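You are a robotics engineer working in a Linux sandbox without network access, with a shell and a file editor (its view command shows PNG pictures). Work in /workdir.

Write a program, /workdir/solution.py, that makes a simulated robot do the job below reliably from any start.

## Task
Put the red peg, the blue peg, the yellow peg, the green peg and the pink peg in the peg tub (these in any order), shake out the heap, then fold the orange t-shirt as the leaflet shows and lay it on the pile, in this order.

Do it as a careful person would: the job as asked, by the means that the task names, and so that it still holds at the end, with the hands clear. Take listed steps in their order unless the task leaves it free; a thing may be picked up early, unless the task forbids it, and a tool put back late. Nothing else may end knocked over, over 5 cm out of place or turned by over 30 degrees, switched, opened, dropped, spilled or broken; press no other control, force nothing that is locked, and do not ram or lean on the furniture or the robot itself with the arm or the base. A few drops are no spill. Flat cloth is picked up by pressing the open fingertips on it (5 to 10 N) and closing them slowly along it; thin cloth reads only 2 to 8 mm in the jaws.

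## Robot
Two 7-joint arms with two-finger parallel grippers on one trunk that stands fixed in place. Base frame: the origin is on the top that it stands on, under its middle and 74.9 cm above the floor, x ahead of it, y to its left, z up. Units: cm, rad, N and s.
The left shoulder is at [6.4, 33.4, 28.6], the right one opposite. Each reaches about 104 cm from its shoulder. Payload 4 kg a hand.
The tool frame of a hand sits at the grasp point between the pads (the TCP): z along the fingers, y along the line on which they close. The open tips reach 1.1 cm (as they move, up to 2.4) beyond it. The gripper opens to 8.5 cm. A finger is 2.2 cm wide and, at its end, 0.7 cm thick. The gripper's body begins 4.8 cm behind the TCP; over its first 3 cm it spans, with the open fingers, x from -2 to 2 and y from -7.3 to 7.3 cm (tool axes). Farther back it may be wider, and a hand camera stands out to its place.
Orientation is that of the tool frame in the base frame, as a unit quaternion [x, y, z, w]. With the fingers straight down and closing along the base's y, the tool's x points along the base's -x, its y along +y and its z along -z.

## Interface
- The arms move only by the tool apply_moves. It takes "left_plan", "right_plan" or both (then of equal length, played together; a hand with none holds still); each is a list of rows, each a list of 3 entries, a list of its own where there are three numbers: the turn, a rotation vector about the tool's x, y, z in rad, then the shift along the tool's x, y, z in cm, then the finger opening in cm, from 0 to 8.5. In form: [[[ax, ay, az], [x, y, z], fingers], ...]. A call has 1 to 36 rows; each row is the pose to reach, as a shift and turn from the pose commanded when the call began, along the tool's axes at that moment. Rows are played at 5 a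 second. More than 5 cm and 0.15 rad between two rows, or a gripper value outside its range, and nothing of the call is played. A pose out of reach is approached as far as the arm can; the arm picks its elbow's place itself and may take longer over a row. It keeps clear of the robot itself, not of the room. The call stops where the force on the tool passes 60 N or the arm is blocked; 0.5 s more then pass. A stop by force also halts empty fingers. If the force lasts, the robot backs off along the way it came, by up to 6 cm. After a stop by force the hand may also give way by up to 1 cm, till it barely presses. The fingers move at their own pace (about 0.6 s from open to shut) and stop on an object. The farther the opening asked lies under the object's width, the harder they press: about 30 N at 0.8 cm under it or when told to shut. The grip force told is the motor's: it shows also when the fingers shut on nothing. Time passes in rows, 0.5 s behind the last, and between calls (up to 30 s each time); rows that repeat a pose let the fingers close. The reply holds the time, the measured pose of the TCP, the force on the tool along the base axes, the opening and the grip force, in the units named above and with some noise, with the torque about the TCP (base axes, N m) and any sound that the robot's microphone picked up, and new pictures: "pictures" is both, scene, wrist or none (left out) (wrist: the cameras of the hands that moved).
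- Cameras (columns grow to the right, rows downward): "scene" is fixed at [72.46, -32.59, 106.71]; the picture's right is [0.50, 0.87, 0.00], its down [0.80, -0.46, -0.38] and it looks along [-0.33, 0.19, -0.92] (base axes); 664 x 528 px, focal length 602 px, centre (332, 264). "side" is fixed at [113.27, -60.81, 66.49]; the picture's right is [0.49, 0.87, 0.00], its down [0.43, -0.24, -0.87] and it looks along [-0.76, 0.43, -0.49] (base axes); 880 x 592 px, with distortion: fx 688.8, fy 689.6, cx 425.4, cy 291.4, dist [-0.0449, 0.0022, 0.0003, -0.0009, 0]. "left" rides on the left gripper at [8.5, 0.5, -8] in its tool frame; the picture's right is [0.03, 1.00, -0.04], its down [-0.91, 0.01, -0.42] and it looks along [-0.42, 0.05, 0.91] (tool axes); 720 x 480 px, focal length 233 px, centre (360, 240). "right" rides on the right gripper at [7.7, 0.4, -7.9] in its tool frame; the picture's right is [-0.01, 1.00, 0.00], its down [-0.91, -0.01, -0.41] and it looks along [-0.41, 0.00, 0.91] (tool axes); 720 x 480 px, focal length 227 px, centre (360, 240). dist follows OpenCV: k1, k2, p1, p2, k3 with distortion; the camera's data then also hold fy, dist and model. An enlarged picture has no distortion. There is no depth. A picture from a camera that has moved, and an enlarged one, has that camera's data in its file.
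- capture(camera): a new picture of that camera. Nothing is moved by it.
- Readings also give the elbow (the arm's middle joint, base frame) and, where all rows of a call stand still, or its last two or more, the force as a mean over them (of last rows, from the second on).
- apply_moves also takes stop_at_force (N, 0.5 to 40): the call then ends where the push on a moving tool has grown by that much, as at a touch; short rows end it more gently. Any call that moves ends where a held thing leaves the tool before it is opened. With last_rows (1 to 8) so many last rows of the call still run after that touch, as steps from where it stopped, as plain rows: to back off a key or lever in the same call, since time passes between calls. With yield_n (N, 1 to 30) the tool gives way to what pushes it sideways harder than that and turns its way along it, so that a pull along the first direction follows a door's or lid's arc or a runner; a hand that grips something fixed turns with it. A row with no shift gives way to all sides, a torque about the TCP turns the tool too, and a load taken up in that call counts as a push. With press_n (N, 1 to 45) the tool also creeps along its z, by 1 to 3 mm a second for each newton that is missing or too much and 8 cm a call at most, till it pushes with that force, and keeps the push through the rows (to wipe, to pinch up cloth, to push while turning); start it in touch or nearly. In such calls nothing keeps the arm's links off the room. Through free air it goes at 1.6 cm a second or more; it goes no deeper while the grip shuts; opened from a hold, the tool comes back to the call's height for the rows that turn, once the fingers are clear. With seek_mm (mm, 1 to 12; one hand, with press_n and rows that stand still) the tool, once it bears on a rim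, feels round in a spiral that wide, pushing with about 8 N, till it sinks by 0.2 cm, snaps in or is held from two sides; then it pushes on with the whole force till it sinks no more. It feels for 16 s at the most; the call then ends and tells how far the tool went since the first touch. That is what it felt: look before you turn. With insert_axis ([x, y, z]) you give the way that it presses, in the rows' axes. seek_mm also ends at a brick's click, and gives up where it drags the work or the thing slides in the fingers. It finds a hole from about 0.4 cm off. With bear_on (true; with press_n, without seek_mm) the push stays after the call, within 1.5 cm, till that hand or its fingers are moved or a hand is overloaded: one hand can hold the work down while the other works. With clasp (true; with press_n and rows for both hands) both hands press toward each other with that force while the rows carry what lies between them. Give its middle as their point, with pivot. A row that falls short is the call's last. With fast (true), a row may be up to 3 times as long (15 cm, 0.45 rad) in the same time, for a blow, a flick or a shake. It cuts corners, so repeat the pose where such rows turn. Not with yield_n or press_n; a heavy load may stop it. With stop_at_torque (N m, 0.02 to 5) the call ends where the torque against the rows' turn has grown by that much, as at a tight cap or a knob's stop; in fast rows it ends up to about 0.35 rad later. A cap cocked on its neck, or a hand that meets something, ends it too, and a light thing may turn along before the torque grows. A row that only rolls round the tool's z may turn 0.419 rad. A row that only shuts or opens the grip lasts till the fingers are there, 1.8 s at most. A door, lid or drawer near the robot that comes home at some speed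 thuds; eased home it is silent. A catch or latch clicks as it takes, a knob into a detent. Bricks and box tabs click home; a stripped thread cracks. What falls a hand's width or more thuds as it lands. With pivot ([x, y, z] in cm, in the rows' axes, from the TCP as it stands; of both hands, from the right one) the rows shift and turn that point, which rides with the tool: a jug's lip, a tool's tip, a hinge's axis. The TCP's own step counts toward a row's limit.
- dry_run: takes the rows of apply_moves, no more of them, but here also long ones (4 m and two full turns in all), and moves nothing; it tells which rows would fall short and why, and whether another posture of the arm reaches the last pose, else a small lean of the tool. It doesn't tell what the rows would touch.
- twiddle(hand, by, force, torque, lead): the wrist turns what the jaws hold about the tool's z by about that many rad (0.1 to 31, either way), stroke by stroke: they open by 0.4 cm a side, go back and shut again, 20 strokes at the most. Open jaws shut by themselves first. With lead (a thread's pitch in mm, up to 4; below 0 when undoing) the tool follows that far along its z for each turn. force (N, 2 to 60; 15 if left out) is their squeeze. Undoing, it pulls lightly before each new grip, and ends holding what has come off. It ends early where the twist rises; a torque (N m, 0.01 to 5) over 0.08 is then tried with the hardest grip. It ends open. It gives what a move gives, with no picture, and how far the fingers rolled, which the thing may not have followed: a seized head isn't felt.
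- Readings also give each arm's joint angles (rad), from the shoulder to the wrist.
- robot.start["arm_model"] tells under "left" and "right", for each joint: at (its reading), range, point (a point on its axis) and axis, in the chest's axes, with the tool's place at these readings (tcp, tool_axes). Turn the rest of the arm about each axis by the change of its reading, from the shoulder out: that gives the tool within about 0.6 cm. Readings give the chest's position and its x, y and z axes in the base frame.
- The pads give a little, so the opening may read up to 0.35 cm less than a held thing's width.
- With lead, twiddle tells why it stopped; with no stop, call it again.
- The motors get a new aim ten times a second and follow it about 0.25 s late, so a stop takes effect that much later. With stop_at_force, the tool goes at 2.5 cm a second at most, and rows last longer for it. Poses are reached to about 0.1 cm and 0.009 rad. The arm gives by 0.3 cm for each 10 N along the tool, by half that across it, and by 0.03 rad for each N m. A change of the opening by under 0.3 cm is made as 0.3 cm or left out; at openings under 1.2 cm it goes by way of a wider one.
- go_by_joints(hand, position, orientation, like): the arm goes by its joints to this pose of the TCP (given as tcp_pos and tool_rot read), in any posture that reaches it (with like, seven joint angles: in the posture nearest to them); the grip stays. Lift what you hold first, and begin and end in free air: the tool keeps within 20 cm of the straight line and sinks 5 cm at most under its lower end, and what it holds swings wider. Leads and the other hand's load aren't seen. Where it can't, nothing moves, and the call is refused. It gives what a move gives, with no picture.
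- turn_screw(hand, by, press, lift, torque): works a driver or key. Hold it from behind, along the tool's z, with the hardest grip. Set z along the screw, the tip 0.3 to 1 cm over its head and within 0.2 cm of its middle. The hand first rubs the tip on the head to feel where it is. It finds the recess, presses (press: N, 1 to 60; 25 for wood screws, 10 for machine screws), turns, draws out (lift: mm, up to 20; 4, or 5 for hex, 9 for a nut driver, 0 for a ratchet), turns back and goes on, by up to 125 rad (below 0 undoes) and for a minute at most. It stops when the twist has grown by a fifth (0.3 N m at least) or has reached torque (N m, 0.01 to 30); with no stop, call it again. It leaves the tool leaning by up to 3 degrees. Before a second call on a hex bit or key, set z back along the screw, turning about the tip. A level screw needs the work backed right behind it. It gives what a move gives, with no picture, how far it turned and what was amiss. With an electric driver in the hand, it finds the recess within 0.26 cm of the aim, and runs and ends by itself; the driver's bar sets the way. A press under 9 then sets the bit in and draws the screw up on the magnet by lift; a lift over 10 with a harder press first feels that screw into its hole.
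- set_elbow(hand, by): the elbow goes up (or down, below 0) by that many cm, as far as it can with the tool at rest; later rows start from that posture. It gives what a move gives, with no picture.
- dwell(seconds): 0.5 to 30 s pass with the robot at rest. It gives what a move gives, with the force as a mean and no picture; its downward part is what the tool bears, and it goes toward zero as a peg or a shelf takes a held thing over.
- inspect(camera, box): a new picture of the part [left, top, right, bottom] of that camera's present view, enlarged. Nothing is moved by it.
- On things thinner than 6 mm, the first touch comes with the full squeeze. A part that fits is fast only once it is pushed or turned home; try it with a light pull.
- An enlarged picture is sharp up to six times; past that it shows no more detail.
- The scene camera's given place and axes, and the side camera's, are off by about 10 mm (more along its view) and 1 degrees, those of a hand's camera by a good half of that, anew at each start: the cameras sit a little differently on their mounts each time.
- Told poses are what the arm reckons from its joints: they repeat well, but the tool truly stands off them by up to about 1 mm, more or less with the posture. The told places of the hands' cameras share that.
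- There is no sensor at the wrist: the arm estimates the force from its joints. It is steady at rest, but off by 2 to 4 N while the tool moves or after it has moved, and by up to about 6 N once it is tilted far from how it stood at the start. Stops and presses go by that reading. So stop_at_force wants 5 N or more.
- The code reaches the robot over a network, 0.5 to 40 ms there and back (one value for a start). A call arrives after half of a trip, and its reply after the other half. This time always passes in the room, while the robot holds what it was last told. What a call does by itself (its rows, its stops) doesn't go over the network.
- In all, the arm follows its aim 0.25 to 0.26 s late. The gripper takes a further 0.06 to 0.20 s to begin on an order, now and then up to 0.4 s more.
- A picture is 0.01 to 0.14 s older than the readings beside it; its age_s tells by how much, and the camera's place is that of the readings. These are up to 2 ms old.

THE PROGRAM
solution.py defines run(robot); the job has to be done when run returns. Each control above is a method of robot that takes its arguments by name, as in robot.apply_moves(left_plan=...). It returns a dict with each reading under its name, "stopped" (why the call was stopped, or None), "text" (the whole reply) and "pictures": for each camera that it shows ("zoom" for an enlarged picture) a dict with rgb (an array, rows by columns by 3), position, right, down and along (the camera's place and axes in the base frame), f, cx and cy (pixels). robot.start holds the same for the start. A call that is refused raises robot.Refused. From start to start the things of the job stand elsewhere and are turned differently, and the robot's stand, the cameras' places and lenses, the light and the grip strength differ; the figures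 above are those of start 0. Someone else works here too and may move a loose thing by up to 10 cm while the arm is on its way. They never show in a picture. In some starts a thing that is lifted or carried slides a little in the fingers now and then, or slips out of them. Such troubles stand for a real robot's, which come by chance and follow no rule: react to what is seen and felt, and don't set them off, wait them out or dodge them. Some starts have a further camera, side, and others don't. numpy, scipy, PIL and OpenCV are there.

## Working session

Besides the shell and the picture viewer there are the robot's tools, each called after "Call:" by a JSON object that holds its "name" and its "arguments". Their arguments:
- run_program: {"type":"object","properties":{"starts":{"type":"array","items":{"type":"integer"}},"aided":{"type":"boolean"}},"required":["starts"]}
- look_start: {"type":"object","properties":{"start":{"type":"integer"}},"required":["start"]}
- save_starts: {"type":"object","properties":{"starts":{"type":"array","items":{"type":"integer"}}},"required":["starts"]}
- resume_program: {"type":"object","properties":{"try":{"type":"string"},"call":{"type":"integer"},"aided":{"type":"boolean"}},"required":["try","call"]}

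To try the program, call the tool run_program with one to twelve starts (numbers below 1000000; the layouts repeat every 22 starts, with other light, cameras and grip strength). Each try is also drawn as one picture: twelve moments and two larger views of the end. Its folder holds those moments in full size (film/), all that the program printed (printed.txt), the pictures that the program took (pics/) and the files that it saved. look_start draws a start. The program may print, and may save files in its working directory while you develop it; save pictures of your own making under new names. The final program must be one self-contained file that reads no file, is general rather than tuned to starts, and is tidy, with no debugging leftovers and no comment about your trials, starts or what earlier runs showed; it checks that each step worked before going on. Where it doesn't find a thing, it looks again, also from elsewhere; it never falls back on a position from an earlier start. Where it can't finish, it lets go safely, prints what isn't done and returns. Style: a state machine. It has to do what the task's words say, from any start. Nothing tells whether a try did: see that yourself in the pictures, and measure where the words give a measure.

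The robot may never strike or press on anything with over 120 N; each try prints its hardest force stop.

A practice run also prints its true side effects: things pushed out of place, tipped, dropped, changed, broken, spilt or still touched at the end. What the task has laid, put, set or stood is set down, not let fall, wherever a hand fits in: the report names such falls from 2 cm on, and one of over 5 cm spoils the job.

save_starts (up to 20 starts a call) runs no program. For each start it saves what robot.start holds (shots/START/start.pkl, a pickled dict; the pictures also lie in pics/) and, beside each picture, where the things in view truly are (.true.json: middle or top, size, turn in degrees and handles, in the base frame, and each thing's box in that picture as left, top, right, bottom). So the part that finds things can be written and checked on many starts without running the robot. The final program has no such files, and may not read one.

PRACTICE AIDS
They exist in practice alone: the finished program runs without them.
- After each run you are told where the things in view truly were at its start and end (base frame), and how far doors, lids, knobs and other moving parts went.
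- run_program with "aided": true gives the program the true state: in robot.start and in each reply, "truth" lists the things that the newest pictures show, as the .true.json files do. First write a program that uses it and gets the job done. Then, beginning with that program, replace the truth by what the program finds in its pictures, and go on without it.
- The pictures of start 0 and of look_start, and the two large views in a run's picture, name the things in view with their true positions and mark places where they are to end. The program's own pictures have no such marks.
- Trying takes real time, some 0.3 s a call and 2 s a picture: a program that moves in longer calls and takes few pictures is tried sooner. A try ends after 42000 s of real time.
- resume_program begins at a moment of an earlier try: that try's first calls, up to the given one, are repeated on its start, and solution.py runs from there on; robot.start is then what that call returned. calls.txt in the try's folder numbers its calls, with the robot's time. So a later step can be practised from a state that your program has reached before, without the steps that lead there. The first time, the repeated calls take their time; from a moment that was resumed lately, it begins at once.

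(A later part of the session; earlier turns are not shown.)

```bash
cd /workdir && cat dev/src/30_shirt.py dev/src/35_layout.py dev/src/40_cloth.py
```

```text
# ---------------------------------------------------------------- the shirt

# The flat shirt in its own frame: from the middle of the hem toward the collar, and to the left.
HEM, ARMPIT, LOWER_CUFF, CUFF, SHOULDER_TIP, NECK = (
    np.array(p) for p in ((0, 15.6), (25.3, 15.6), (24.2, 18.3), (33.3, 23.0), (37.8, 15.4), (41.8, 5.4)))
MIRROR = np.array([1.0, -1.0])
HALF_OUTLINE = np.array([HEM, ARMPIT, LOWER_CUFF, CUFF, SHOULDER_TIP, (39.8, 9.0), NECK, (40.3, 2.0)])
OUTLINE = np.concatenate([HALF_OUTLINE, HALF_OUTLINE[::-1] * MIRROR])
BODY = np.array([HEM, SHOULDER_TIP, SHOULDER_TIP * MIRROR, HEM * MIRROR])
DIAGONAL = 51.0


def walk(polygon, step):
    """Points at even steps round a polygon, and the way inward from each."""
    closed = np.r_[polygon, polygon[:1]]
    gone = np.r_[0, np.cumsum(norm(np.diff(closed, axis=0)))]
    points = np.stack([np.interp(np.arange(0, gone[-1], step), gone, c) for c in closed.T], -1)
    forward = unit(np.roll(points, -1, 0) - np.roll(points, 1, 0))
    return points, across(forward) * np.sign((across(points) * forward).sum())


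RIM, RIM_INWARD = walk(OUTLINE, 1.0)
RIM_STITCHED = (RIM[:, 0] < 0.1) | (np.abs(RIM[:, 1]) > LOWER_CUFF[1]) & (RIM[:, 0] < CUFF[0])


@dataclass
class Spot:
    """A place to pinch the cloth, and the way into the cloth from there."""
    at: np.ndarray
    inward: np.ndarray
    opening: float = 4.2
    slack: float = deg(90)
    thickness: float = 0.0      # how high the pressed cloth holds the fingers
    least: float = 0.0          # how thick the pinch has to be to hold all layers

    @property
    def bite(self):
        """Where the fingers meet."""
        return self.at + 0.3 * self.opening * self.inward


class Shirt:
    """The shirt as it lies in one view."""

    def __init__(self, view, room, grid, height=0.5):
        self.grid = grid
        self.tones = view.sample(xyz(grid.xy, room.table + height))
        hue, strength = hue_and_strength(self.tones)
        allowed = room.grid.at((room.heights <= FULL_PILE_TOP) & (room.inland > -0.5), grid.xy)
        if room.leaflet:
            allowed &= ~grid.box(room.leaflet, np.subtract(LEAFLET, 3))
        orange = grid.opened(is_orange(self.tones) & (self.tones[..., 2] > -2.2) & allowed, 0.3)
        yellow = (np.abs(hue + 78) < 20) & (strength > 0.45) & (self.tones[..., 2] > -0.3) & allowed
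        parts = grid.blobs(grid.closed(orange, 0.5), 60)
        self.found = bool(parts)
        if self.found:
            self.sun = yellow & grid.closed(parts[0], 4.0)
            self.mask = ndimage.binary_fill_holes(grid.blobs(grid.closed(parts[0] | self.sun, 0.5), 60)[0])
            self.points, self.face_up = grid.xy[self.mask], grid.area(self.sun) > 3
            self.centre, self.area = self.points.mean(0), grid.area(self.mask)
            edge = cv2.findContours(self.mask.astype(np.uint8), cv2.RETR_EXTERNAL, cv2.CHAIN_APPROX_NONE)[0][0]
            self.outline = grid.place(edge[:, 0, ::-1])

    def stitching(self, points, inward):
        """How clearly a line of stitches runs beside the outline at each of its points, from 0 to 1."""
        depths, beside = np.arange(0.5, 2.5, 0.1), np.arange(-1.5, 1.6, 0.25)
        patch = points[:, None, None] + depths[:, None, None] * inward[:, None, None] + beside[:, None] * across(inward)[:, None, None]
        light = ndimage.uniform_filter1d(np.nan_to_num(self.grid.at(self.tones[..., 2], patch)).mean(2), 3, 0, mode="wrap")
        groove = np.minimum(light[:, :-8], light[:, 8:]) - light[:, 4:-4]
        return np.clip((groove.max(1) - 0.025) / 0.035, 0, 1) * (np.ptp(light, axis=1) < 0.22)

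    def match(self):
        """The frame in which the flat shirt's rim follows the most of this outline, and how well at each point."""
        points, inward = walk(ndimage.gaussian_filter1d(self.outline, 3, 0, mode="wrap"), 1.0)
        stitched, grid = self.stitching(points, inward), Grid(Frame(self.centre, 0.0), (90, 90), 0.5)
        nearest = cKDTree(points).query(grid.xy)[1]
        angle = (angle_of(inward[::3])[:, None] - angle_of(RIM_INWARD)).ravel()

        def turned(local):
            return local[..., :1] * along(angle)[:, None] + local[..., 1:] * across(along(angle))[:, None]

        origin = np.repeat(points[::3], len(RIM), 0) - turned(np.tile(RIM, (len(points[::3]), 1))[:, None])[:, 0]
        for spread, count in ((1.5, 300), (1.2, 100), (1.0, 30), (0.9, 10), (0.9, 1)):
            arm = turned(RIM)
            near = grid.at(nearest, origin[:, None] + arm)
            gap = points[near] - origin[:, None] - arm
            follows = np.exp(-0.5 * (norm(gap) / spread) ** 2) * over((inward[near] * turned(RIM_INWARD)).sum(-1)) ** 4
            astray = norm(origin + 21 * along(angle) - self.centre)
            score = (follows * np.where(RIM_STITCHED, 0.5 + 1.5 * stitched[near], 1 - 0.6 * stitched[near])).sum(1) - astray
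            best = np.argsort(-score)[:count]
            normal, weight = inward[near[best]], follows[best]
            slopes = np.dstack([normal, (across(arm[best]) * normal).sum(-1)])
            step = np.linalg.solve(np.einsum("hn,hni,hnj->hij", weight, slopes, slopes) + np.eye(3),
                                   np.einsum("hn,hni->hi", weight * (gap[best] * normal).sum(-1), slopes)[..., None])[..., 0]
            origin, angle = origin[best] + step[:, :2], angle[best] + step[:, 2]
        return Frame(origin[0], float(angle[0])), weight[0]

    def spot(self, point, inset=1.6):
        """A pinch a little way in from a point of the outline."""
        inward = unit(self.points[norm(self.points - point) < 5].mean(0) - point)
        return Spot(point + inset * inward, inward)

    def farthest(self, point):
        return self.outline[np.argmax(norm(self.outline - point))]

    def nearest(self, point):
        return self.outline[np.argmin(norm(self.outline - point))]

    def collar(self, frame):
        """The two tips of the collar, in the shirt's frame."""
        local = frame.local(self.outline)
        return np.array([local[np.argmax(local[:, 0] - 0.05 * (local[:, 1] - side * NECK[1]) ** 2)] for side in (1, -1)])

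    def covers(self, frame, ahead, left):
        """The share of a stretch of a frame that lies under the cloth."""
        return self.grid.at(self.mask, frame.world(list(itertools.product(range(*ahead), range(*left))))).mean()

    def outermost(self, direction):
        return self.outline[np.argmax(self.outline @ direction)]

    def corners(self, frame, angle):
        """The outermost points at that angle to the left and to the right of a frame's direction."""
        return np.array([self.outermost(along(frame.angle + side * angle)) for side in (1, -1)])

    def edge(self, start, direction):
        """Where the cloth ends on the way from a point within it."""
        ray = start + np.arange(0, 40, 0.1)[:, None] * direction
        return ray[np.argmin(self.grid.at(self.mask, ray))]

    def rectangle(self, angle):
        """The rectangle that follows the straight parts of the outline, pointing about that way, and its size."""
        frame = Frame(self.centre, angle + wrap(self.grid.rectangle(self.mask)[0].angle - angle, math.pi / 2))
        for _ in range(2):
            spans = np.linspace(-0.33, 0.33, 9)[:, None] * np.ptp(frame.local(self.outline), axis=0)
            left, right = (frame.local([self.edge(frame.world((v, 0)), s * frame.left) for v in spans[:, 0]]) for s in (1, -1))
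            top, bottom = (frame.local([self.edge(frame.world((0, u)), s * frame.ahead) for u in spans[:, 1]]) for s in (1, -1))
            high, low = np.array([top[:, 0].max(), left[:, 1].mean()]), np.array([bottom[:, 0].mean(), right[:, 1].mean()])
            frame = Frame(frame.world((high + low) / 2), frame.angle + np.polyfit(*(left + right).T, 1)[0])
        return frame, high - low

    def sticks_out(self, frame, size):
        """How far the cloth stands out beyond a rectangle."""
        return (np.abs(frame.local(self.outline)) - size / 2).max()


class Places:
    """Many frames on the table, so that the costs of all can be worked out at once."""

    def __init__(self, origin, angle):
        self.origin, self.angle = np.reshape(origin, (-1, 2)), np.ravel(angle)
        self.ahead = along(self.angle)

    @classmethod
    def roomy(cls, room, outline):
        """The frames within reach in which cloth of this outline has the most room."""
        xy = room.grid.xy[::2, ::2][((room.clear > 0) & (room.inland > 0))[::2, ::2]]
        xy = xy[(xy[:, 0] > 0) & (norm(xy) < 96)]
        every = cls(np.repeat(xy, 36, 0), np.tile(np.radians(np.arange(0, 360, 10)), len(xy)))
        cost = every.crowding(room, outline) + sum(every.one_hand(point) for point in outline[::len(outline) // 4])
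        best = np.argsort(cost)[:4000]
        return cls(every.origin[best], every.angle[best])

    def at(self, local, height=0.0):
        return xyz(self.origin + local[0] * self.ahead + local[1] * across(self.ahead), height)

    def crowding(self, room, outline):
        """The cost of too little room for this outline."""
        trouble = 0.2 * over(3.0, room.clear) ** 2 + 0.2 * over(2.5, room.inland) ** 2 + 0.4 * room.floor
        trouble += 0.03 * over(7.0, np.minimum(room.clear, room.inland))
        rim = walk(outline, 5.0)[0]
        return sum(room.grid.at(trouble, self.at(p)) for p in [*rim, *(rim[::3] + rim.mean(0)) / 2, rim.mean(0)])

    def one_hand(self, *points):
        return np.min([sum(strain(hand, self.at(p)) for p in points) for hand in HANDS], 0)

    def two_hands(self, local, side, height=0.0):
        """The strain with the left hand at a local point, mirrored if `side` is -1, and the right one opposite."""
        return pair_strain(self.at((local[0], side * local[1]), height), self.at((local[0], -side * local[1]), height))

    def frame(self, k):
        return Frame(self.origin[k], float(self.angle[k]))

    def best(self, cost):
        return float(np.min(cost)), self.frame(np.argmin(cost))

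    def few(self, cost, count):
        """The best frames that differ from each other, with their costs."""
        cost = np.array(cost, float)
        for _ in range(count):
            least, frame = self.best(cost)
            yield least, frame
            cost[norm(self.origin - frame.origin) / 7 + np.abs(wrap(self.angle - frame.angle)) / deg(28) < 1] += 1000


FOLDED, CARRY = (22.3, 18.0), 6.3
ANOTHER_LAY = 3.0


def pile_holds():
    """The pairs of points, in the pile's frame, at which the left and the right hand could clasp its board."""
    for axis, side, offset in itertools.product((0, 1), (1, -1), (-1, 0, 1)):
        out, beside = np.eye(2)[axis], np.eye(2)[1 - axis]
        yield offset * (PILE_BOARD[1 - axis] / 2 - 3.5) * beside + np.outer([side, -side], out) * (PILE_BOARD[axis] / 2 + 1.0)


class Layout:
    """Where the shirt is best folded, and where the pile should stand while the shirt is laid on it.

    A side of 1 means that the left hand works on the left of the frame in question.
    """

    def __init__(self, room):
        self.room = room
        self.stands = self.pile_stands(30)
        places = Places.roomy(room, OUTLINE)
        cost = self.folding(places) + places.crowding(room, OUTLINE)
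        self.benches = {side: places.best(cost + places.two_hands(HEM, side) + places.two_hands((42, 14), side, 44))
                        for side in (1, -1)}
        self.middle = min(self.benches.values(), key=lambda bench: bench[0])[1].world((20, 0))

    def pile_stands(self, count, avoid=()):
        """Good places to slide the pile to without meeting certain points, with their cost and the hands' side there."""
        room, pile = self.room, self.room.pile
        x, y, turn = (a.ravel() for a in np.mgrid[-42:43:3, -42:43:3, -90:91:15])
        stands, start = Places(pile.origin + np.c_[x, y], pile.angle + np.radians(turn)), Places(pile.origin, pile.angle)
        halfway = Places((stands.origin + pile.origin) / 2, (stands.angle + pile.angle) / 2)
        board = Frame(np.zeros(2), 0.0).corners(np.add(PILE_BOARD, 4))
        sliding = np.min([sum(pair_strain(p.at(left + out * (left - right)), p.at(right + out * (right - left)))
                              for p in (start, stands) for out in (0, 0.45)) for left, right in pile_holds()], 0)
        with room.without_pile():
            sliding = 0.4 * sliding + 2 * (stands.crowding(room, board) + halfway.crowding(room, board))
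        for point, places in itertools.product(avoid, (stands, halfway)):
            offset = np.abs([((point - places.origin) * axis).sum(1) for axis in (places.ahead, across(places.ahead))])
            sliding += 100 * (offset.T < np.add(PILE_BOARD, 5) / 2).all(1)
        sliding = np.where(np.hypot(x, y) + np.abs(turn) > 0, sliding + 1.0 + 0.03 * np.hypot(x, y) + 0.008 * np.abs(turn), 0)
        laying = {side: sum(stands.two_hands((v, CARRY), side, z) for v, z in ((14, 30), (-9, 6))) for side in (1, -1)}
        return [(cost, stand, side) for side in laying for cost, stand in stands.few(sliding + 2 * laying[side], count)]

    def in_the_way(self, stand, points):
        """Whether the pile would meet any of these points (the last axis but one) on its way to a stand."""
        pile = self.room.pile
        if stand.near(pile):
            return np.zeros(points.shape[:-2], bool)
        frames = (stand, Frame((stand.origin + pile.origin) / 2, (stand.angle + pile.angle) / 2))
        return np.any([(np.abs(f.local(points)) < np.add(PILE_BOARD, 4) / 2).all(-1).any(-1) for f in frames], 0)

    def folding(self, places, outline=OUTLINE):
        """The cost of folding the shirt in these frames and of taking it to the pile from there."""
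        cost = places.crowding(self.room, outline)
        for point, mirror in itertools.product((HEM, SHOULDER_TIP), (1, MIRROR)):
            cost += 0.5 * places.one_hand(point * mirror, (point[0], 0))
        cost += sum(0.3 * over(5.0, self.room.grid.at(self.room.clear, places.at((45, left)))) ** 2 for left in (CARRY, -CARRY))
        cost += 2 * np.min([places.two_hands((1, 6), s) + places.two_hands((36, 6), s) for s in (1, -1)], 0)
        packet = np.stack([places.at(p)[:, :2] for p in itertools.product((18, 30, 42), (-10, 0, 10))], 1)
        lifting = {side: 2 * places.two_hands((20, CARRY), -side) for side in (1, -1)}
        return cost + np.min([more + lifting[side] + 30 * self.in_the_way(stand, packet)
                              for more, stand, side in self.stands], 0)

    def moving_on(self, places):
        """The cost of taking the shirt by its hem from these frames to a better one, and of folding it there."""
        return ANOTHER_LAY + np.min([places.two_hands(HEM, side) + cost for side, (cost, _) in self.benches.items()], 0)

    def spreading(self, places):
        return np.minimum(self.folding(places), self.moving_on(places))

# ---------------------------------------------------------------- handling cloth

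@dataclass
class Fold:
    """A spot of the cloth, where and how high it is to be let go, and how far the open fingers then stroke on."""
    spot: Spot
    target: np.ndarray
    height: float
    stroke: float


class Cloth:
    """Pinches, lifts, shakes and lays cloth."""

    def __init__(self, arms, room):
        self.arms, self.room = arms, room

    def holds(self, hand, least=0.0):
        return self.arms.grip[hand] == 0 and self.arms.opening(hand) > max(least, 0.08)

    def check_held(self, hands):
        if not all(map(self.holds, hands)):
            raise Trouble("the cloth left the fingers")

    def finger_levels(self, spot):
        """What each open finger would come down on at a spot; the tub counts as endlessly high."""
        corners = np.array([[spot.at + side * reach * spot.inward + edge * across(spot.inward) for edge in (-1.3, 1.3)
                             for reach in (spot.opening / 2, spot.opening / 2 + 1)] for side in (1, -1)])
        in_tub = (np.abs(self.room.tub.local(corners)) < np.add(TUB, 2) / 2).all(-1)
        return np.where(in_tub, np.inf, self.room.surface(corners)).max(1)

    def level_spot(self, spot, toward):
        """The spot, moved toward a point as far as is needed for both fingers to stand on one level."""
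        for shift in np.arange(0, 4.6, 0.5):
            moved = replace(spot, at=spot.at + shift * unit(toward - spot.at))
            first, second = self.finger_levels(moved)
            if first == second < np.inf:
                return moved
        return spot

    def over_spot(self, spot, height):
        level = min(self.finger_levels(spot).max(), self.room.table + PILE_TOP)
        return Way(xyz(spot.at, level + spot.thickness + height), spot.opening, float(angle_of(spot.inward)), spot.slack)

    def pinch(self, spots, then, clearance=12.0):
        """Press the open fingertips on each spot and close them along the cloth."""
        arms = self.arms
        presses = {hand: self.over_spot(spot, 0.15) for hand, spot in spots.items()}
        arms.travel({hand: self.over_spot(spot, 5.0) for hand, spot in spots.items()}, clearance,
                    {hand: [presses[hand]] + then[hand] for hand in spots})
        arms.go({hand: [way] for hand, way in presses.items()}, then, pace=(1.8, 0.1), hold=1)
        pressed = {hand: np.r_[spots[hand].at, max(way.at[2], arms.tip(hand)[2] - 0.3), arms.pose(hand)[3:]]
                   for hand, way in presses.items()}
        for attempt in range(3):
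            shut = {}
            for hand, pose in pressed.items():
                jaws = across(along(pose[3]))
                slide = 0.3 * pose[6] * (jaws @ spots[hand].inward) * jaws
                shut[hand] = [pose + [*slide, -0.3, 0, 0, 0, -pose[6]]]
            arms.play(shut)
            pressed = {hand: pose + [*(0.7 * spots[hand].inward), -0.12, 0, 0, 0, 0.5]
                       for hand, pose in pressed.items() if not self.holds(hand, spots[hand].least * (attempt < 2))}
            if not pressed:
                return
            if attempt < 2:
                arms.play({hand: [pose + [0, 0, 2, 0, 0, 0, 0]] * 3 + [pose] * 2 for hand, pose in pressed.items()})
        raise Trouble("the fingers closed on nothing")

    def let_go(self, hands, opening=4.0, strokes=None):
        """Open the fingers, stroke on with them to turn the pinched edge over if `strokes` tells so, and lift them."""
        arms = self.arms
        arms.nudge({hand: 0.1 * UP for hand in hands}, grip=opening)
        ends = {hand: Way(arms.tip(hand) + xyz(strokes[hand] if strokes else (0, 0), 0.0), opening, arms.pose(hand)[3] + math.pi / 2,
                          tilt=deg(63), cant=deg(56), lean=arms.pose(hand)[4:6]) for hand in hands}
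        if strokes:
            arms.go({hand: [end] for hand, end in ends.items()}, pace=(1.6, 0.1))
        arms.go({hand: [replace(end, at=end.at + 7 * UP, slack=deg(15))] for hand, end in ends.items()})

    def swing(self, fold):
        """The ways of a pinched edge as it is folded over; the last one is the end of the stroke."""
        spot, target, room = fold.spot, fold.target, self.room
        start, level, landing = spot.bite, room.surface(spot.at), room.surface(target) + fold.height
        t = np.array([0.17, 0.35, 0.55, 0.78, 1.0])
        share = 0.3 * (1 - np.cos(math.pi * t)) + 0.4 * t
        arc = xyz(start + share[:, None] * (target - start),
                  level + share * (landing - level) + (0.36 * norm(target - start) + 0.5) * np.sin(math.pi * t))
        return [Way(point, 0.0, float(angle_of(spot.inward)), min(spot.slack + deg(15), deg(90)), deg(56), deg(48))
                for point in (*arc, xyz(target + self.free_stroke(target, spot.inward, fold.stroke), landing))]

    def free_stroke(self, start, direction, most):
        """As much of a stroke as keeps the fingers off the things on the table."""
        lengths = np.arange(0, most + 0.1, 0.5)
        free = self.room.grid.at(self.room.clear, start[:2] + (lengths[:, None] + 2.0) * direction) > 2.0
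        return lengths[np.logical_and.accumulate(free)].max(initial=0.0) * direction

    def folders(self, folds):
        """The cost of making these folds at once, and which hand is to make which."""
        choices = []
        for hands in itertools.permutations(HANDS, len(folds)):
            ways = {hand: [self.over_spot(fold.spot, 0.0), *self.swing(fold)[2::3]] for hand, fold in zip(hands, folds)}
            choices.append((self.arms.cost(ways), dict(zip(hands, folds))))
        return min(choices, key=lambda choice: choice[0])

    def fold(self, folds):
        ways = {hand: self.swing(fold) for hand, fold in folds.items()}
        self.pinch({hand: fold.spot for hand, fold in folds.items()}, ways)
        self.lay(ways, 3.5, (3.2, 0.13))

    def lay(self, ways, opening, pace=STEADY):
        """Carry the cloth through all ways but the last, let go of it and stroke on to the last."""
        self.arms.go({hand: path[:-1] for hand, path in ways.items()}, {hand: path[-1:] for hand, path in ways.items()}, pace=pace)
        self.check_held(ways)
        self.let_go(ways, opening, {hand: path[-1].at - path[-2].at for hand, path in ways.items()})

    def line(self):
        """The middle of the two hands, the direction from the right to the left one, and their distance."""
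        left, right = (self.arms.tip(hand) for hand in HANDS)
        return (left + right) / 2, float(angle_of(left - right)), float(norm(left - right))

    @staticmethod
    def abreast(start, *stops):
        """Both hands' ways through stops given like `line`, with the arms never crossing."""
        stops = [np.r_[middle, math.pi / 2 + wrap(angle - math.pi / 2), span] for middle, angle, span in (start, *stops)]
        ways = {hand: [] for hand in HANDS}
        for a, b in zip(stops, stops[1:]):
            count = max(1, math.ceil(norm(b[:3] - a[:3]) / 22), math.ceil(abs(b[3] - a[3]) / deg(25)))
            for stop, hand in itertools.product(np.linspace(a, b, count + 1)[1:], HANDS):
                ways[hand].append(Way(stop[:3] + SIDE[hand] * xyz(along(stop[3]) * stop[4] / 2, 0.0), turn=(b[3] - a[3]) / count))
        return ways

    def stretch(self, widest):
        """Draw the hands apart till the cloth is taut."""
        middle, angle, span = self.line()
        if widest > span + 1:
            self.arms.go(self.abreast(self.line(), (middle, angle, widest)), pace=(1.2, 0.1), stop_at_force=6)
        self.check_held(HANDS)
        return self.line()[2] - 1.2

    def shake(self, hands, direction, size, times):
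        beat = size * np.array([[*direction, -1.0], [*direction, -1.0], [0, 0, 0], [0, 0, 0]])
        self.arms.nudge({hand: np.tile(beat, (times, 1)) for hand in hands}, pace=(14.0, 0.44))
        self.check_held(hands)


class PileMover:
    """Slides the pile over the table, with its board clasped between the flat sides of the shut fingers."""

    def __init__(self, arms, room):
        self.arms, self.room, self.came_from = arms, room, None

    def ways(self, hold, frames, gap=0.0, height=0.2):
        out, turns = unit(hold[0] - hold[1]), np.diff([frame.angle for frame in (frames[0], *frames)])
        return {hand: [Way(xyz(frame.world(point + SIDE[hand] * gap * out), self.room.table + height), 0.0,
                           frame.angle + angle_of(out) + math.pi / 2, deg(15), deg(14), deg(56), turn=turn, pile=frame,
                           lean=-SIDE[hand] * deg(5) * along(frame.angle + angle_of(out))) for frame, turn in zip(frames, turns)]
                for hand, point in zip(HANDS, hold)}

    def above(self, hold, frame):
        return {hand: replace(path[0], tilt=deg(42)) for hand, path in self.ways(hold, [frame], 2.0, 10.5).items()}

    def plan(self, goal):
        """The cost of sliding the pile to a goal, the best hold for it and the frames on the way."""
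        start, costs = self.room.pile, []
        shift, turn = goal.origin - start.origin, wrap(goal.angle - start.angle)
        frames = [Frame(start.origin + s * shift, start.angle + s * turn)
                  for s in np.linspace(0, 1, 2 + int(max(abs(turn) / deg(16), norm(shift) / 15)))]
        likely = sorted(pile_holds(), key=lambda hold: sum(pair_strain(*xyz(f.world(hold), 0.0)) for f in (start, goal)))
        with self.room.without_pile():
            for hold in likely[:4]:
                first, slide, last = self.above(hold, start), self.ways(hold, frames, 1.5), self.above(hold, frames[-1])
                costs.append(self.arms.plan({hand: [first[hand], *slide[hand], last[hand]] for hand in HANDS}, False)[1])
        return min(costs), likely[np.argmin(costs)], frames

    def slide(self, goal):
        arms, room = self.arms, self.room
        _, hold, frames = self.plan(goal)
        self.came_from = room.pile
        beside, onward = self.ways(hold, frames[:1], 1.8), self.ways(hold, frames, 0.7)
        with room.without_pile():
            arms.travel(self.above(hold, room.pile), 16.0, {hand: beside[hand] + onward[hand] for hand in HANDS})
            arms.go({hand: beside[hand] + onward[hand][:1] for hand in HANDS}, onward, pace=GENTLE)
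            poses = arms.plan(onward)[0]
            try:
                arms.play({hand: [poses[hand][0]] * 7 + list(poses[hand]) for hand in HANDS}, (2.0, 0.08), clasp=True, press_n=12)
            finally:
                left, right = (arms.tip(hand)[:2] for hand in HANDS)
                angle = goal.angle + wrap(angle_of(left - right) - angle_of(hold[0] - hold[1]) - goal.angle)
                room.pile = Frame(Frame((left + right) / 2, angle).world(-hold.mean(0)), angle)
            beside, above = self.ways(hold, [room.pile], 1.8), self.above(hold, room.pile)
            arms.go({hand: beside[hand] + [above[hand]] for hand in HANDS})
```

```bash
cd /workdir && cat dev/src/50_job.py dev/src/60_spread.py
```

```text
# ---------------------------------------------------------------- the job

# How far ahead in its frame, and how high, the hands are while hanging cloth is laid down.
LAY_BY_HEM = ((42.5, 46), (42.5, 38), (39.5, 32), (6.5, 2.2), (1.5, 1.0))
LAY_BY_SHOULDERS = ((0, 44), (0, 36), (3, 30), (32, 2.2), (37, 1.0))
LAY_ON_PILE = ((14.2, 25), (14.2, 21), (9.7, 17.7), (-5.1, 4.2), (-8.1, 1.2), (-13.1, 1.2))
LAY_BY_DIAGONAL = ((27, 34), (27, 24), (4, 2.5), (0, 1.5))
LAY_BY_ONE_END = ((40, 52), (40, 44), (3, 5), (0, 2))
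TUB_SLOTS = ((-3.4, 0.0), (3.4, 0.0), (0.0, 0.0), (-1.7, 1.0), (1.7, 1.0))


class Job:
    """The state machine. Each state is a method that does one step, checks it and returns the next state."""

    def __init__(self, robot):
        self.room = Room()
        self.arms = Arms(robot, self.room)
        self.eyes = Eyes(self.arms)
        self.cloth = Cloth(self.arms, self.room)
        self.mover = PileMover(self.arms, self.room)
        self.undone = ["put the pegs in the tub", "shake out the heap", "fold the t-shirt", "lay it neatly on the pile"]
        self.fallback = self.survey
        self.visits = {}
        self.views = []
        self.stowed = set()
        self.pegs = self.peg = self.peg_in_hand = None
        self.shirt = self.laid = self.frame = self.layout = self.home = self.after_pile = None
        self.stands_tried = []

    def run(self):
        state = self.survey
        while state:
            try:
                state = state()
            except Trouble as trouble:
                print(f"{state.__name__}: {trouble}")
                remedies = ((self.recover, 16), (self.give_up, 1), (self.stop, 3))
                state = next((remedy for remedy, most in remedies if self.again(remedy.__name__, most)), None)
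        if self.undone:
            print("Not done: " + "; ".join(self.undone))

    def again(self, what, most):
        """Count an attempt at something; false once there have been more than `most`."""
        self.visits[what] = self.visits.get(what, 0) + 1
        return self.visits[what] <= most

    def done(self, *steps):
        self.undone = [step for step in self.undone if step not in steps]

    # ---- getting out of trouble

    def recover(self):
        self.clear_hands()
        return self.fallback

    def give_up(self):
        self.fallback = self.after_pile = self.stop
        self.clear_hands()
        return self.return_pile

    def stop(self):
        self.fallback = self.stop
        self.clear_hands()

    def clear_hands(self):
        """Set down whatever is held, open the fingers and take both hands to their rests."""
        arms, room = self.arms, self.room
        full = [hand for hand in HANDS if arms.grip[hand] < 2 and arms.opening(hand) > arms.grip[hand] + 0.08
                and arms.tip(hand)[2] > room.highest(arms.tip(hand), 1.0) + 2.5]
        if full and self.again("set down", 2):
            tips = np.array([arms.tip(hand) for hand in full])
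            shifts = room.grid.xy[::2, ::2].reshape(-1, 2) - tips[:, :2].mean(0)
            cost = norm(shifts) + sum(5 * strain(hand, tip + xyz(shifts, 0.0))
                                      + 9 * over(10.0, room.grid.at(np.minimum(room.clear, room.inland), tip[:2] + shifts))
                                      for hand, tip in zip(full, tips))
            places = tips[:, :2] + shifts[np.argmin(cost)]
            arms.go({hand: [Way(xyz(place, z), arms.grip[hand]) for z in (max(tips[:, 2].max(), room.table + 8), room.table + 7)]
                     for hand, place in zip(full, places)})
            arms.nudge({hand: (room.surface(place) + 0.6 - arms.tip(hand)[2]) * UP for hand, place in zip(full, places)},
                       pace=(0.5, 0.1), stop_at_force=7)
        self.visits["set down"] = 0
        arms.nudge({hand: 0.3 * UP for hand in HANDS}, grip=2.8)
        if self.again("go to rest", 3):
            if any(norm(arms.tip(hand) - REST[hand]) > 2 for hand in HANDS) and self.visits["go to rest"] != 2:
                arms.part()
            arms.travel({}, 16.0)
        else:
            for hand in sorted(HANDS, key=lambda h: SIDE[h] * arms.tip(h)[1]):
                arms.unwind(hand, [*REST[hand], azimuth(hand, REST[hand]), 0, 0])
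        self.visits["go to rest"] = 0

    # ---- looking

    def look(self, points, height, clearance=14.0):
        """A view of places on the table from about that far above them."""
        points = xyz(points, self.room.table)
        way = Way((points.min(0) + points.max(0)) / 2 + height * UP, 4.0, sees=points)
        hand = min(HANDS, key=lambda h: self.arms.cost({h: [way]}) + 0.005 * norm(self.arms.tip(h) - way.at))
        self.arms.travel({hand: way}, clearance)
        return self.eyes.take(hand)

    def survey(self):
        arms = self.arms
        if not self.again("survey", 3):
            return self.stop
        arms.rise(41.0)
        shift = 7.0 * (self.visits["survey"] - 1)
        for k, (x, y, z, heading, tilt) in enumerate(((48, 25, 48, 0, 40), (40, 22, 46, 90, 22), (44, 24, 35, -50, 14))):
            poses = {hand: [x + shift, SIDE[hand] * (y + shift), z, SIDE[hand] * deg(heading),
                            *(deg(tilt) * along(SIDE[hand] * deg(heading)))] for hand in HANDS}
            if k == 0:
                for hand in sorted(HANDS, key=lambda h: SIDE[h] * arms.tip(h)[1]):
                    arms.unwind(hand, poses[hand])
            else:
                arms.play({hand: [np.array([*pose, 4.0])] for hand, pose in poses.items()}, BRISK, hold=1)
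            self.views += [self.eyes.take(hand) for hand in HANDS]
        self.eyes.calibrate(self.views)
        return self.touch_table if self.room.survey(self.views) else self.survey

    def touch_table(self):
        """Feel for the table's height at a bare place."""
        arms, room = self.arms, self.room
        bare = room.grid.depth(room.bare & (room.clear > 0))
        places = xyz(room.grid.xy[bare > 5], 0.0)
        costs = {hand: strain(hand, places) + 0.03 * norm(places[:, :2] - room.heap) + 0.3 * over(11.0, bare[bare > 5])
                 for hand in HANDS}
        ways = {hand: Way(places[np.argmin(costs[hand])] + 2.5 * UP, 0.0, 0.0, deg(90), tilt=0.0) for hand in HANDS}
        hand = min(HANDS, key=lambda h: arms.cost({h: [ways[h]]}))
        arms.travel({hand: ways[hand]}, 16.0)
        if not arms.nudge({hand: -5.5 * UP}, pace=(0.25, 0.1), stop_at_force=6):
            raise Trouble("the table was not felt")
        room.table = arms.tip(hand)[2] + 0.13
        arms.nudge({hand: 4 * UP})
        return self.study_pile

    def study_pile(self):
        room = self.room
        self.fallback = self.study_pile
        if not self.again("study pile", 3):
            return self.survey
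        self.views.append(self.look(room.pile.corners((34, 30)), 24.0 + 8 * self.visits["study pile"], 16.0))
        self.eyes.calibrate(self.views)
        aimed, found = room.pile, find_pile(self.views[-1], room)
        room.pile = found or aimed
        room.update()
        return self.choose_peg if found and norm(found.origin - aimed.origin) < 7 else self.study_pile

    # ---- pegs

    def choose_peg(self):
        """See which pegs are still outside the tub and pick the next one."""
        room = self.room
        self.fallback = self.choose_peg
        doubts = self.visits.get("look for pegs", 0)
        view = self.look(room.board.corners((36, 30)) + 8 * min(doubts, 1) * along(2.0 * doubts), 38.0 + 4 * doubts, 16.0)
        tub = find_tub(view, room)
        room.tub = tub or room.tub
        room.board = find_board(view, room)
        room.update()
        self.pegs = {colour: peg for colour, peg in find_pegs(view, room, Grid(room.board, (76, 66), 0.2)).items()
                     if colour not in self.stowed or abs(peg.length - PEG_LENGTH) < 1 and self.visits[colour] < 3}
        self.stowed -= set(self.pegs)
        if not (tub and (self.pegs or len(self.stowed) == len(PEG_COLOURS))) and self.again("look for pegs", 4):
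            return self.choose_peg
        if tub and self.pegs and self.again("peg", 16):
            self.peg = min(self.pegs.values(), key=lambda p: (self.visits.get(p.colour, 0), norm(p.frame.origin - tub.origin)))
            return self.take_peg
        if len(self.stowed) < len(PEG_COLOURS):
            return self.stop
        self.done("put the pegs in the tub")
        return self.plan_layout

    def take_peg(self):
        """Look at the peg from close above till the hand is well placed, and pick it up."""
        arms, peg = self.arms, self.peg
        self.again(peg.colour, 0)
        others = [other for other in self.pegs.values() if other is not peg]

        def way(height):
            shift, opening, level = peg_grip(peg, others, self.room)
            return Way(xyz(peg.frame.world((shift, 0)), level + height), opening, peg.frame.angle + math.pi / 2,
                       deg(10), deg(42), deg(16))

        hand = min(HANDS, key=lambda h: arms.cost({h: [way(9.0), way(0.5)]}) + 4 * self.visits.get((peg.colour, h), 0))
        self.again((peg.colour, hand), 0)
        for _ in range(3):
            arms.travel({hand: way(9.0)}, 14.0, {hand: [way(0.5)]})
            aimed, peg = peg, find_pegs(self.eyes.take(hand), self.room, Grid(peg.frame, (30, 30), 0.1)).get(peg.colour)
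            if not peg:
                return self.choose_peg
            off = np.abs(aimed.frame.local(peg.frame.origin))
            if off[1] < 0.8 and off[0] < 0.8 + abs(PEG_LENGTH - peg.length) / 2:
                peg = peg if peg.length > PEG_LENGTH - 0.8 else aimed
                break
        arms.go({hand: [way(3.0)]}, {hand: [way(0.5)]})
        touched = arms.go({hand: [way(0.5)]}, pace=GENTLE, stop_at_force=8)
        arms.nudge({hand: (0.3 if touched else -0.1) * UP}, grip=0.6)
        if not 0.8 < arms.opening(hand) < 2.6:
            arms.nudge({hand: [0.3 * UP, 0.3 * UP, 8 * UP]}, grip=4.0)
            return self.choose_peg
        pose = arms.pose(hand)
        self.peg_in_hand = (peg.frame.origin - pose[:2]) @ along(pose[3]), pose[4:6] @ along(pose[3])
        arms.go({hand: [replace(way(8.0), grip=0.6)]})
        return self.stow_peg

    def stow_peg(self):
        """Lower the peg, as level as it lay, into the next free slot of the tub."""
        arms, room = self.arms, self.room
        hand = min(HANDS, key=arms.grip.get)
        (slot, layer), (ahead, pitch) = TUB_SLOTS[min(len(self.stowed), 4)], self.peg_in_hand
        kept = float(np.clip(pitch, -deg(28), deg(28)))

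        def way(height, offset=0.0):
            return Way(xyz(room.tub.world((slot, 0)) - offset, room.table + height), 0.6, room.tub.angle,
                       pitch=kept, tilt=0.0, cant=deg(16))

        for _ in range(3):
            arms.travel({hand: way(12.0)}, 9.0, {hand: [way(TUB_FLOOR + 1)]})
            tub = find_tub(self.eyes.take(hand), room)
            if not tub or norm(tub.origin - room.tub.origin) < 1.5:
                break
            room.tub = tub
            room.update()
        if arms.opening(hand) < 0.8:
            raise Trouble("the peg left the fingers")
        offset = ahead * along(arms.pose(hand)[3])
        lowest = way(TUB_FLOOR + 0.5 + max(layer, PEG_LENGTH / 2 * math.sin(abs(pitch - kept))), offset)
        arms.go({hand: [way(TUB_TOP + 1.5, offset)]}, {hand: [lowest]})
        arms.go({hand: [lowest]}, pace=(0.4, 0.1), stop_at_force=7)
        arms.nudge({hand: 0.1 * UP}, grip=2.7)
        arms.go({hand: [replace(way(8.0, offset), grip=2.7)]})
        self.stowed.add(self.peg.colour)
        return self.choose_peg

    # ---- shaking out and spreading

    def plan_layout(self):
        self.layout = Layout(self.room)
        self.laid = Frame(self.room.heap, 0.0).corners((34, 34))
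        self.fallback = self.shake_out
        return self.shake_out

    def see_shirt(self, height=0.5):
        """Look at where the shirt was left, and from elsewhere if it is not all in view."""
        room, points = self.room, self.laid
        for attempt in range(4):
            view = self.look(points, 46.0)
            shirt = Shirt(view, room, Grid(Frame(points.mean(0), 0.0), (110, 110), 0.5), height)
            if not shirt.found:
                points = Frame(self.layout.middle + 20 * along(2.1 * attempt), 0.0).corners((50, 50))
                continue
            frame, size = shirt.grid.rectangle(shirt.mask)
            rim = shirt.grid.depth(shirt.mask)
            self.laid = points = cv2.convexHull((shirt.outline + 3 * unit(shirt.outline - shirt.centre)).astype(np.float32))[::2, 0]
            around = shirt.tones[(rim < -0.9) & (rim > -2), 2]
            if 4 * np.isnan(around).mean() + np.mean(around < -1.3) < 0.03 or attempt > 1:
                view = self.eyes.enlarge(view, xyz(frame.corners(size + 4), room.table))
                self.shirt = Shirt(view, room, Grid(Frame(frame.origin, 0.0), (72, 72), 0.125), height)
                if self.shirt.found:
                    return self.shirt
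        raise Trouble("the t-shirt is not to be seen")

    def trail(self, spot, shakes):
        """Lift the shirt by one spot, shake it and draw it out on the table; returns where the spot ends."""
        arms, cloth, table = self.arms, self.cloth, self.room.table
        outline = np.array([(-2, 4), (48, 8), (48, -8), (-2, -4)])
        places = Places.roomy(self.room, outline)
        cost = places.crowding(self.room, outline)
        cost += np.minimum(pair_strain(places.at((0, 0)), places.at((46, 0))), pair_strain(places.at((46, 0)), places.at((0, 0))))
        cost += 0.05 * norm(places.at((23, 0))[:, :2] - self.layout.middle)
        (_, lane), hand = min(((places.best(cost + arms.cost({h: [cloth.over_spot(spot, 0.0)]}) + strain(h, places.at((0, 0)))
                                            + strain(h, places.at((40, 0), 52))), h) for h in HANDS), key=lambda c: c[0][0])
        top = xyz(lane.world((28, 0)), table + 57)
        lift = [Way(xyz(spot.at, table + 16)), Way((xyz(self.shirt.centre, table + 30) + top) / 2), Way(top)]
        lay = [Way(xyz(lane.world((ahead, 0)), table + height)) for ahead, height in LAY_BY_ONE_END]
        lay[-1].at[2] += self.room.surface(lane.origin) - table
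        cloth.pinch({hand: spot}, {hand: lift}, 16.0)
        arms.go({hand: lift}, {hand: lay}, pace=BRISK)
        if shakes:
            cloth.shake([hand], -0.4 * along(azimuth(hand, top)), 10.0, shakes)
        arms.go({hand: lay})
        cloth.check_held([hand])
        self.laid = lane.world([(-4, 8), (52, 12), (52, -12), (-4, -8)])
        cloth.let_go([hand], 5.5)
        return lane.origin

    def shake_out(self):
        """Hanging from any spot, the shirt's lowest point is an end of it; from that end, the opposite one."""
        if not self.again("shake out", 5):
            return self.stop
        shirt = self.see_shirt()
        rim = [shirt.spot(shirt.outermost(along(a)), 2.0) for a in np.radians(np.arange(0, 360, 30))]
        held = self.trail(min(rim, key=lambda spot: min(strain(h, xyz(spot.at, 0.0)) for h in HANDS)
                              + 0.5 * over(10.0, self.room.grid.at(self.room.clear, spot.at))
                              - 0.1 * norm(spot.at - shirt.centre)), 3)
        shirt = self.see_shirt()
        held = self.trail(shirt.spot(shirt.farthest(held)), 1)
        shirt = self.see_shirt()
        tail = shirt.farthest(held)
        self.relay([shirt.spot(tail), shirt.spot(shirt.farthest(tail))], DIAGONAL + 1, LAY_BY_DIAGONAL,
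                   np.array([(-2, 25), (26, 10), (26, -10), (-2, -25)]),
                   lambda places: 0.5 * places.one_hand((20, 0)))
        return self.judge

    def judge(self):
        """See how the shirt lies, and what brings it nearer to lying flat and face down where it can be folded."""
        self.fallback = self.judge
        shirt = self.see_shirt()
        frame, follows = shirt.match()
        self.frame, here = frame, Places(frame.origin, frame.angle)
        hem, top = follows[RIM[:, 0] < 0.1].sum(), follows[RIM[:, 0] > 24].sum()
        hem_off = norm(frame.local(shirt.corners(frame, deg(135))) - [HEM, HEM * MIRROR]).max()
        collar_off = norm(shirt.collar(frame) - [NECK, NECK * MIRROR]).max()
        body, yoke = shirt.covers(frame, (2, 31), (-13, 14)), shirt.covers(frame, (31, 38), (-13, 14))
        slack = 0.2 * self.visits.get("lay", 0)
        hem_lies, top_lies = hem_off < 2.4 + slack and hem > 15, collar_off < 2.4 + slack and yoke > 0.96
        self.measures = dict(hem=hem, top=top, hem_off=hem_off, collar_off=collar_off, body=body, yoke=yoke, area=shirt.area, sun=shirt.grid.area(shirt.sun), fold=self.layout.folding(here)[0], move=self.layout.moving_on(here)[0])  # DEV
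        if hem_lies and top_lies and body > 0.97 and shirt.area > 1250 and not shirt.face_up:
            if self.layout.folding(here, BODY)[0] < self.layout.moving_on(here)[0] + 8 or not self.again("move the shirt", 2):
                return self.fold_sides
        if not self.again("lay", 12):
            return self.stop
        for possible, state in ((hem_lies, self.lay_by_hem), (top > 25 and yoke > 0.85, self.lay_by_shoulders),
                                (hem > 8 and follows.sum() > 24, self.lay_by_hem)):
            if possible and self.again(state.__name__, 2):
                self.visits["lay_by_hem" if state == self.lay_by_shoulders else "lay_by_shoulders"] = 0
                return state
        self.visits["lay_by_hem"] = self.visits["lay_by_shoulders"] = 0
        return self.shake_out

    def corner_spot(self, corner, edge, body):
        """A pinch at a corner, from which an edge runs one way and the body another."""
        return self.cloth.level_spot(Spot(corner + 1.6 * edge + 1.1 * body, body, 3.6), corner + 9 * (edge + body))

    def lay_by_hem(self):
        shirt, frame = self.shirt, self.frame
        spots = [self.corner_spot(corner, -side * frame.left, frame.ahead)
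                 if norm(frame.local(corner) - HEM * (1, side)) < 3 else shirt.spot(corner)
                 for side, corner in zip((1, -1), shirt.corners(frame, deg(135)))]
        self.relay(spots, 31.0, LAY_BY_HEM, OUTLINE, self.layout.spreading, shirt.face_up)
        return self.judge

    def lay_by_shoulders(self):
        shirt, frame = self.shirt, self.frame
        spots = [self.corner_spot(shirt.nearest(frame.world(SHOULDER_TIP * (1, side))), -side * frame.left, -frame.ahead)
                 for side in (1, -1)]
        self.relay(spots, 31.0, LAY_BY_SHOULDERS, OUTLINE, self.layout.spreading, shirt.face_up)
        return self.judge

    def relay(self, spots, widest, path, outline, wish, flip=None):
        """Lift the shirt by two spots, draw them taut, shake it and lay it down again.

        It is laid where its outline has room and `wish` costs least, turned over or not if `flip` tells.
        """
        arms, cloth, table, centre = self.arms, self.cloth, self.room.table, self.shirt.centre
        places = Places.roomy(self.room, outline)
        cost = places.crowding(self.room, outline) + wish(places)
        (first, highest), (last, _) = path[0], path[-1]
        half, choices = widest / 2 - 2, []
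        for pair in (spots, spots[::-1]):
            grasp = dict(zip(HANDS, pair))
            picking = arms.cost({hand: [cloth.over_spot(spot, 0.0)] for hand, spot in grasp.items()})
            picking += pair_strain(xyz(pair[0].at, 0.0), xyz(pair[1].at, 0.0))
            lying = np.sign((first - last) * across(centre - pair[1].at) @ (pair[0].at - pair[1].at))
            for side in (1, -1) if flip is None else (-lying if flip else lying,):
                laying = sum(places.two_hands((ahead, half), side, height) for ahead, height in (path[0], path[-1]))
                for least, frame in places.few(cost + laying, 4):
                    ends = {hand: [Way(xyz(frame.world((ahead, SIDE[hand] * side * half)), table + height))
                                   for ahead, height in (path[0], path[-1])] for hand in HANDS}
                    choices.append((least + picking + arms.cost(ends), frame, side, grasp))
        _, frame, side, grasp = min(choices, key=lambda choice: choice[0])
        left, right = grasp["left"].bite, grasp["right"].bite
        middle, angle, span = (left + right) / 2, float(angle_of(left - right)), float(norm(left - right))
        final = frame.angle + side * math.pi / 2
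        top = xyz(frame.world((0.6 * first + 0.4 * last, 0)), table + highest + 5)
        lift = cloth.abreast((xyz(middle, table), angle, span), (xyz(0.6 * middle + 0.4 * centre, table + 15), angle, span),
                             (xyz((centre + top[:2]) / 2, table + highest - 6), angle, span), (top, final, span))
        cloth.pinch(grasp, lift)
        self.laid = frame.world(outline)
        arms.go(lift, pace=(7.0, 0.2))
        cloth.check_held(HANDS)
        span = cloth.stretch(widest)
        cloth.shake(HANDS, -0.7 * np.sign(frame.ahead[0] + 1e-6) * frame.ahead, 4.5, 2)
        floor, forward = self.room.surface(frame.world([(last, span / 2), (last, -span / 2)])).max(), np.sign(last - first) * frame.ahead
        lay = cloth.abreast(cloth.line(), *[(xyz(frame.world((ahead, 0)), max(table + height, floor + 0.8)), final, span)
                                            for ahead, height in path])
        for path in lay.values():
            path.append(Way(path[-1].at + xyz(cloth.free_stroke(path[-1].at, forward, 5.0 * bool(flip)), 0.0)))
        cloth.lay(lay, 4.0)
```

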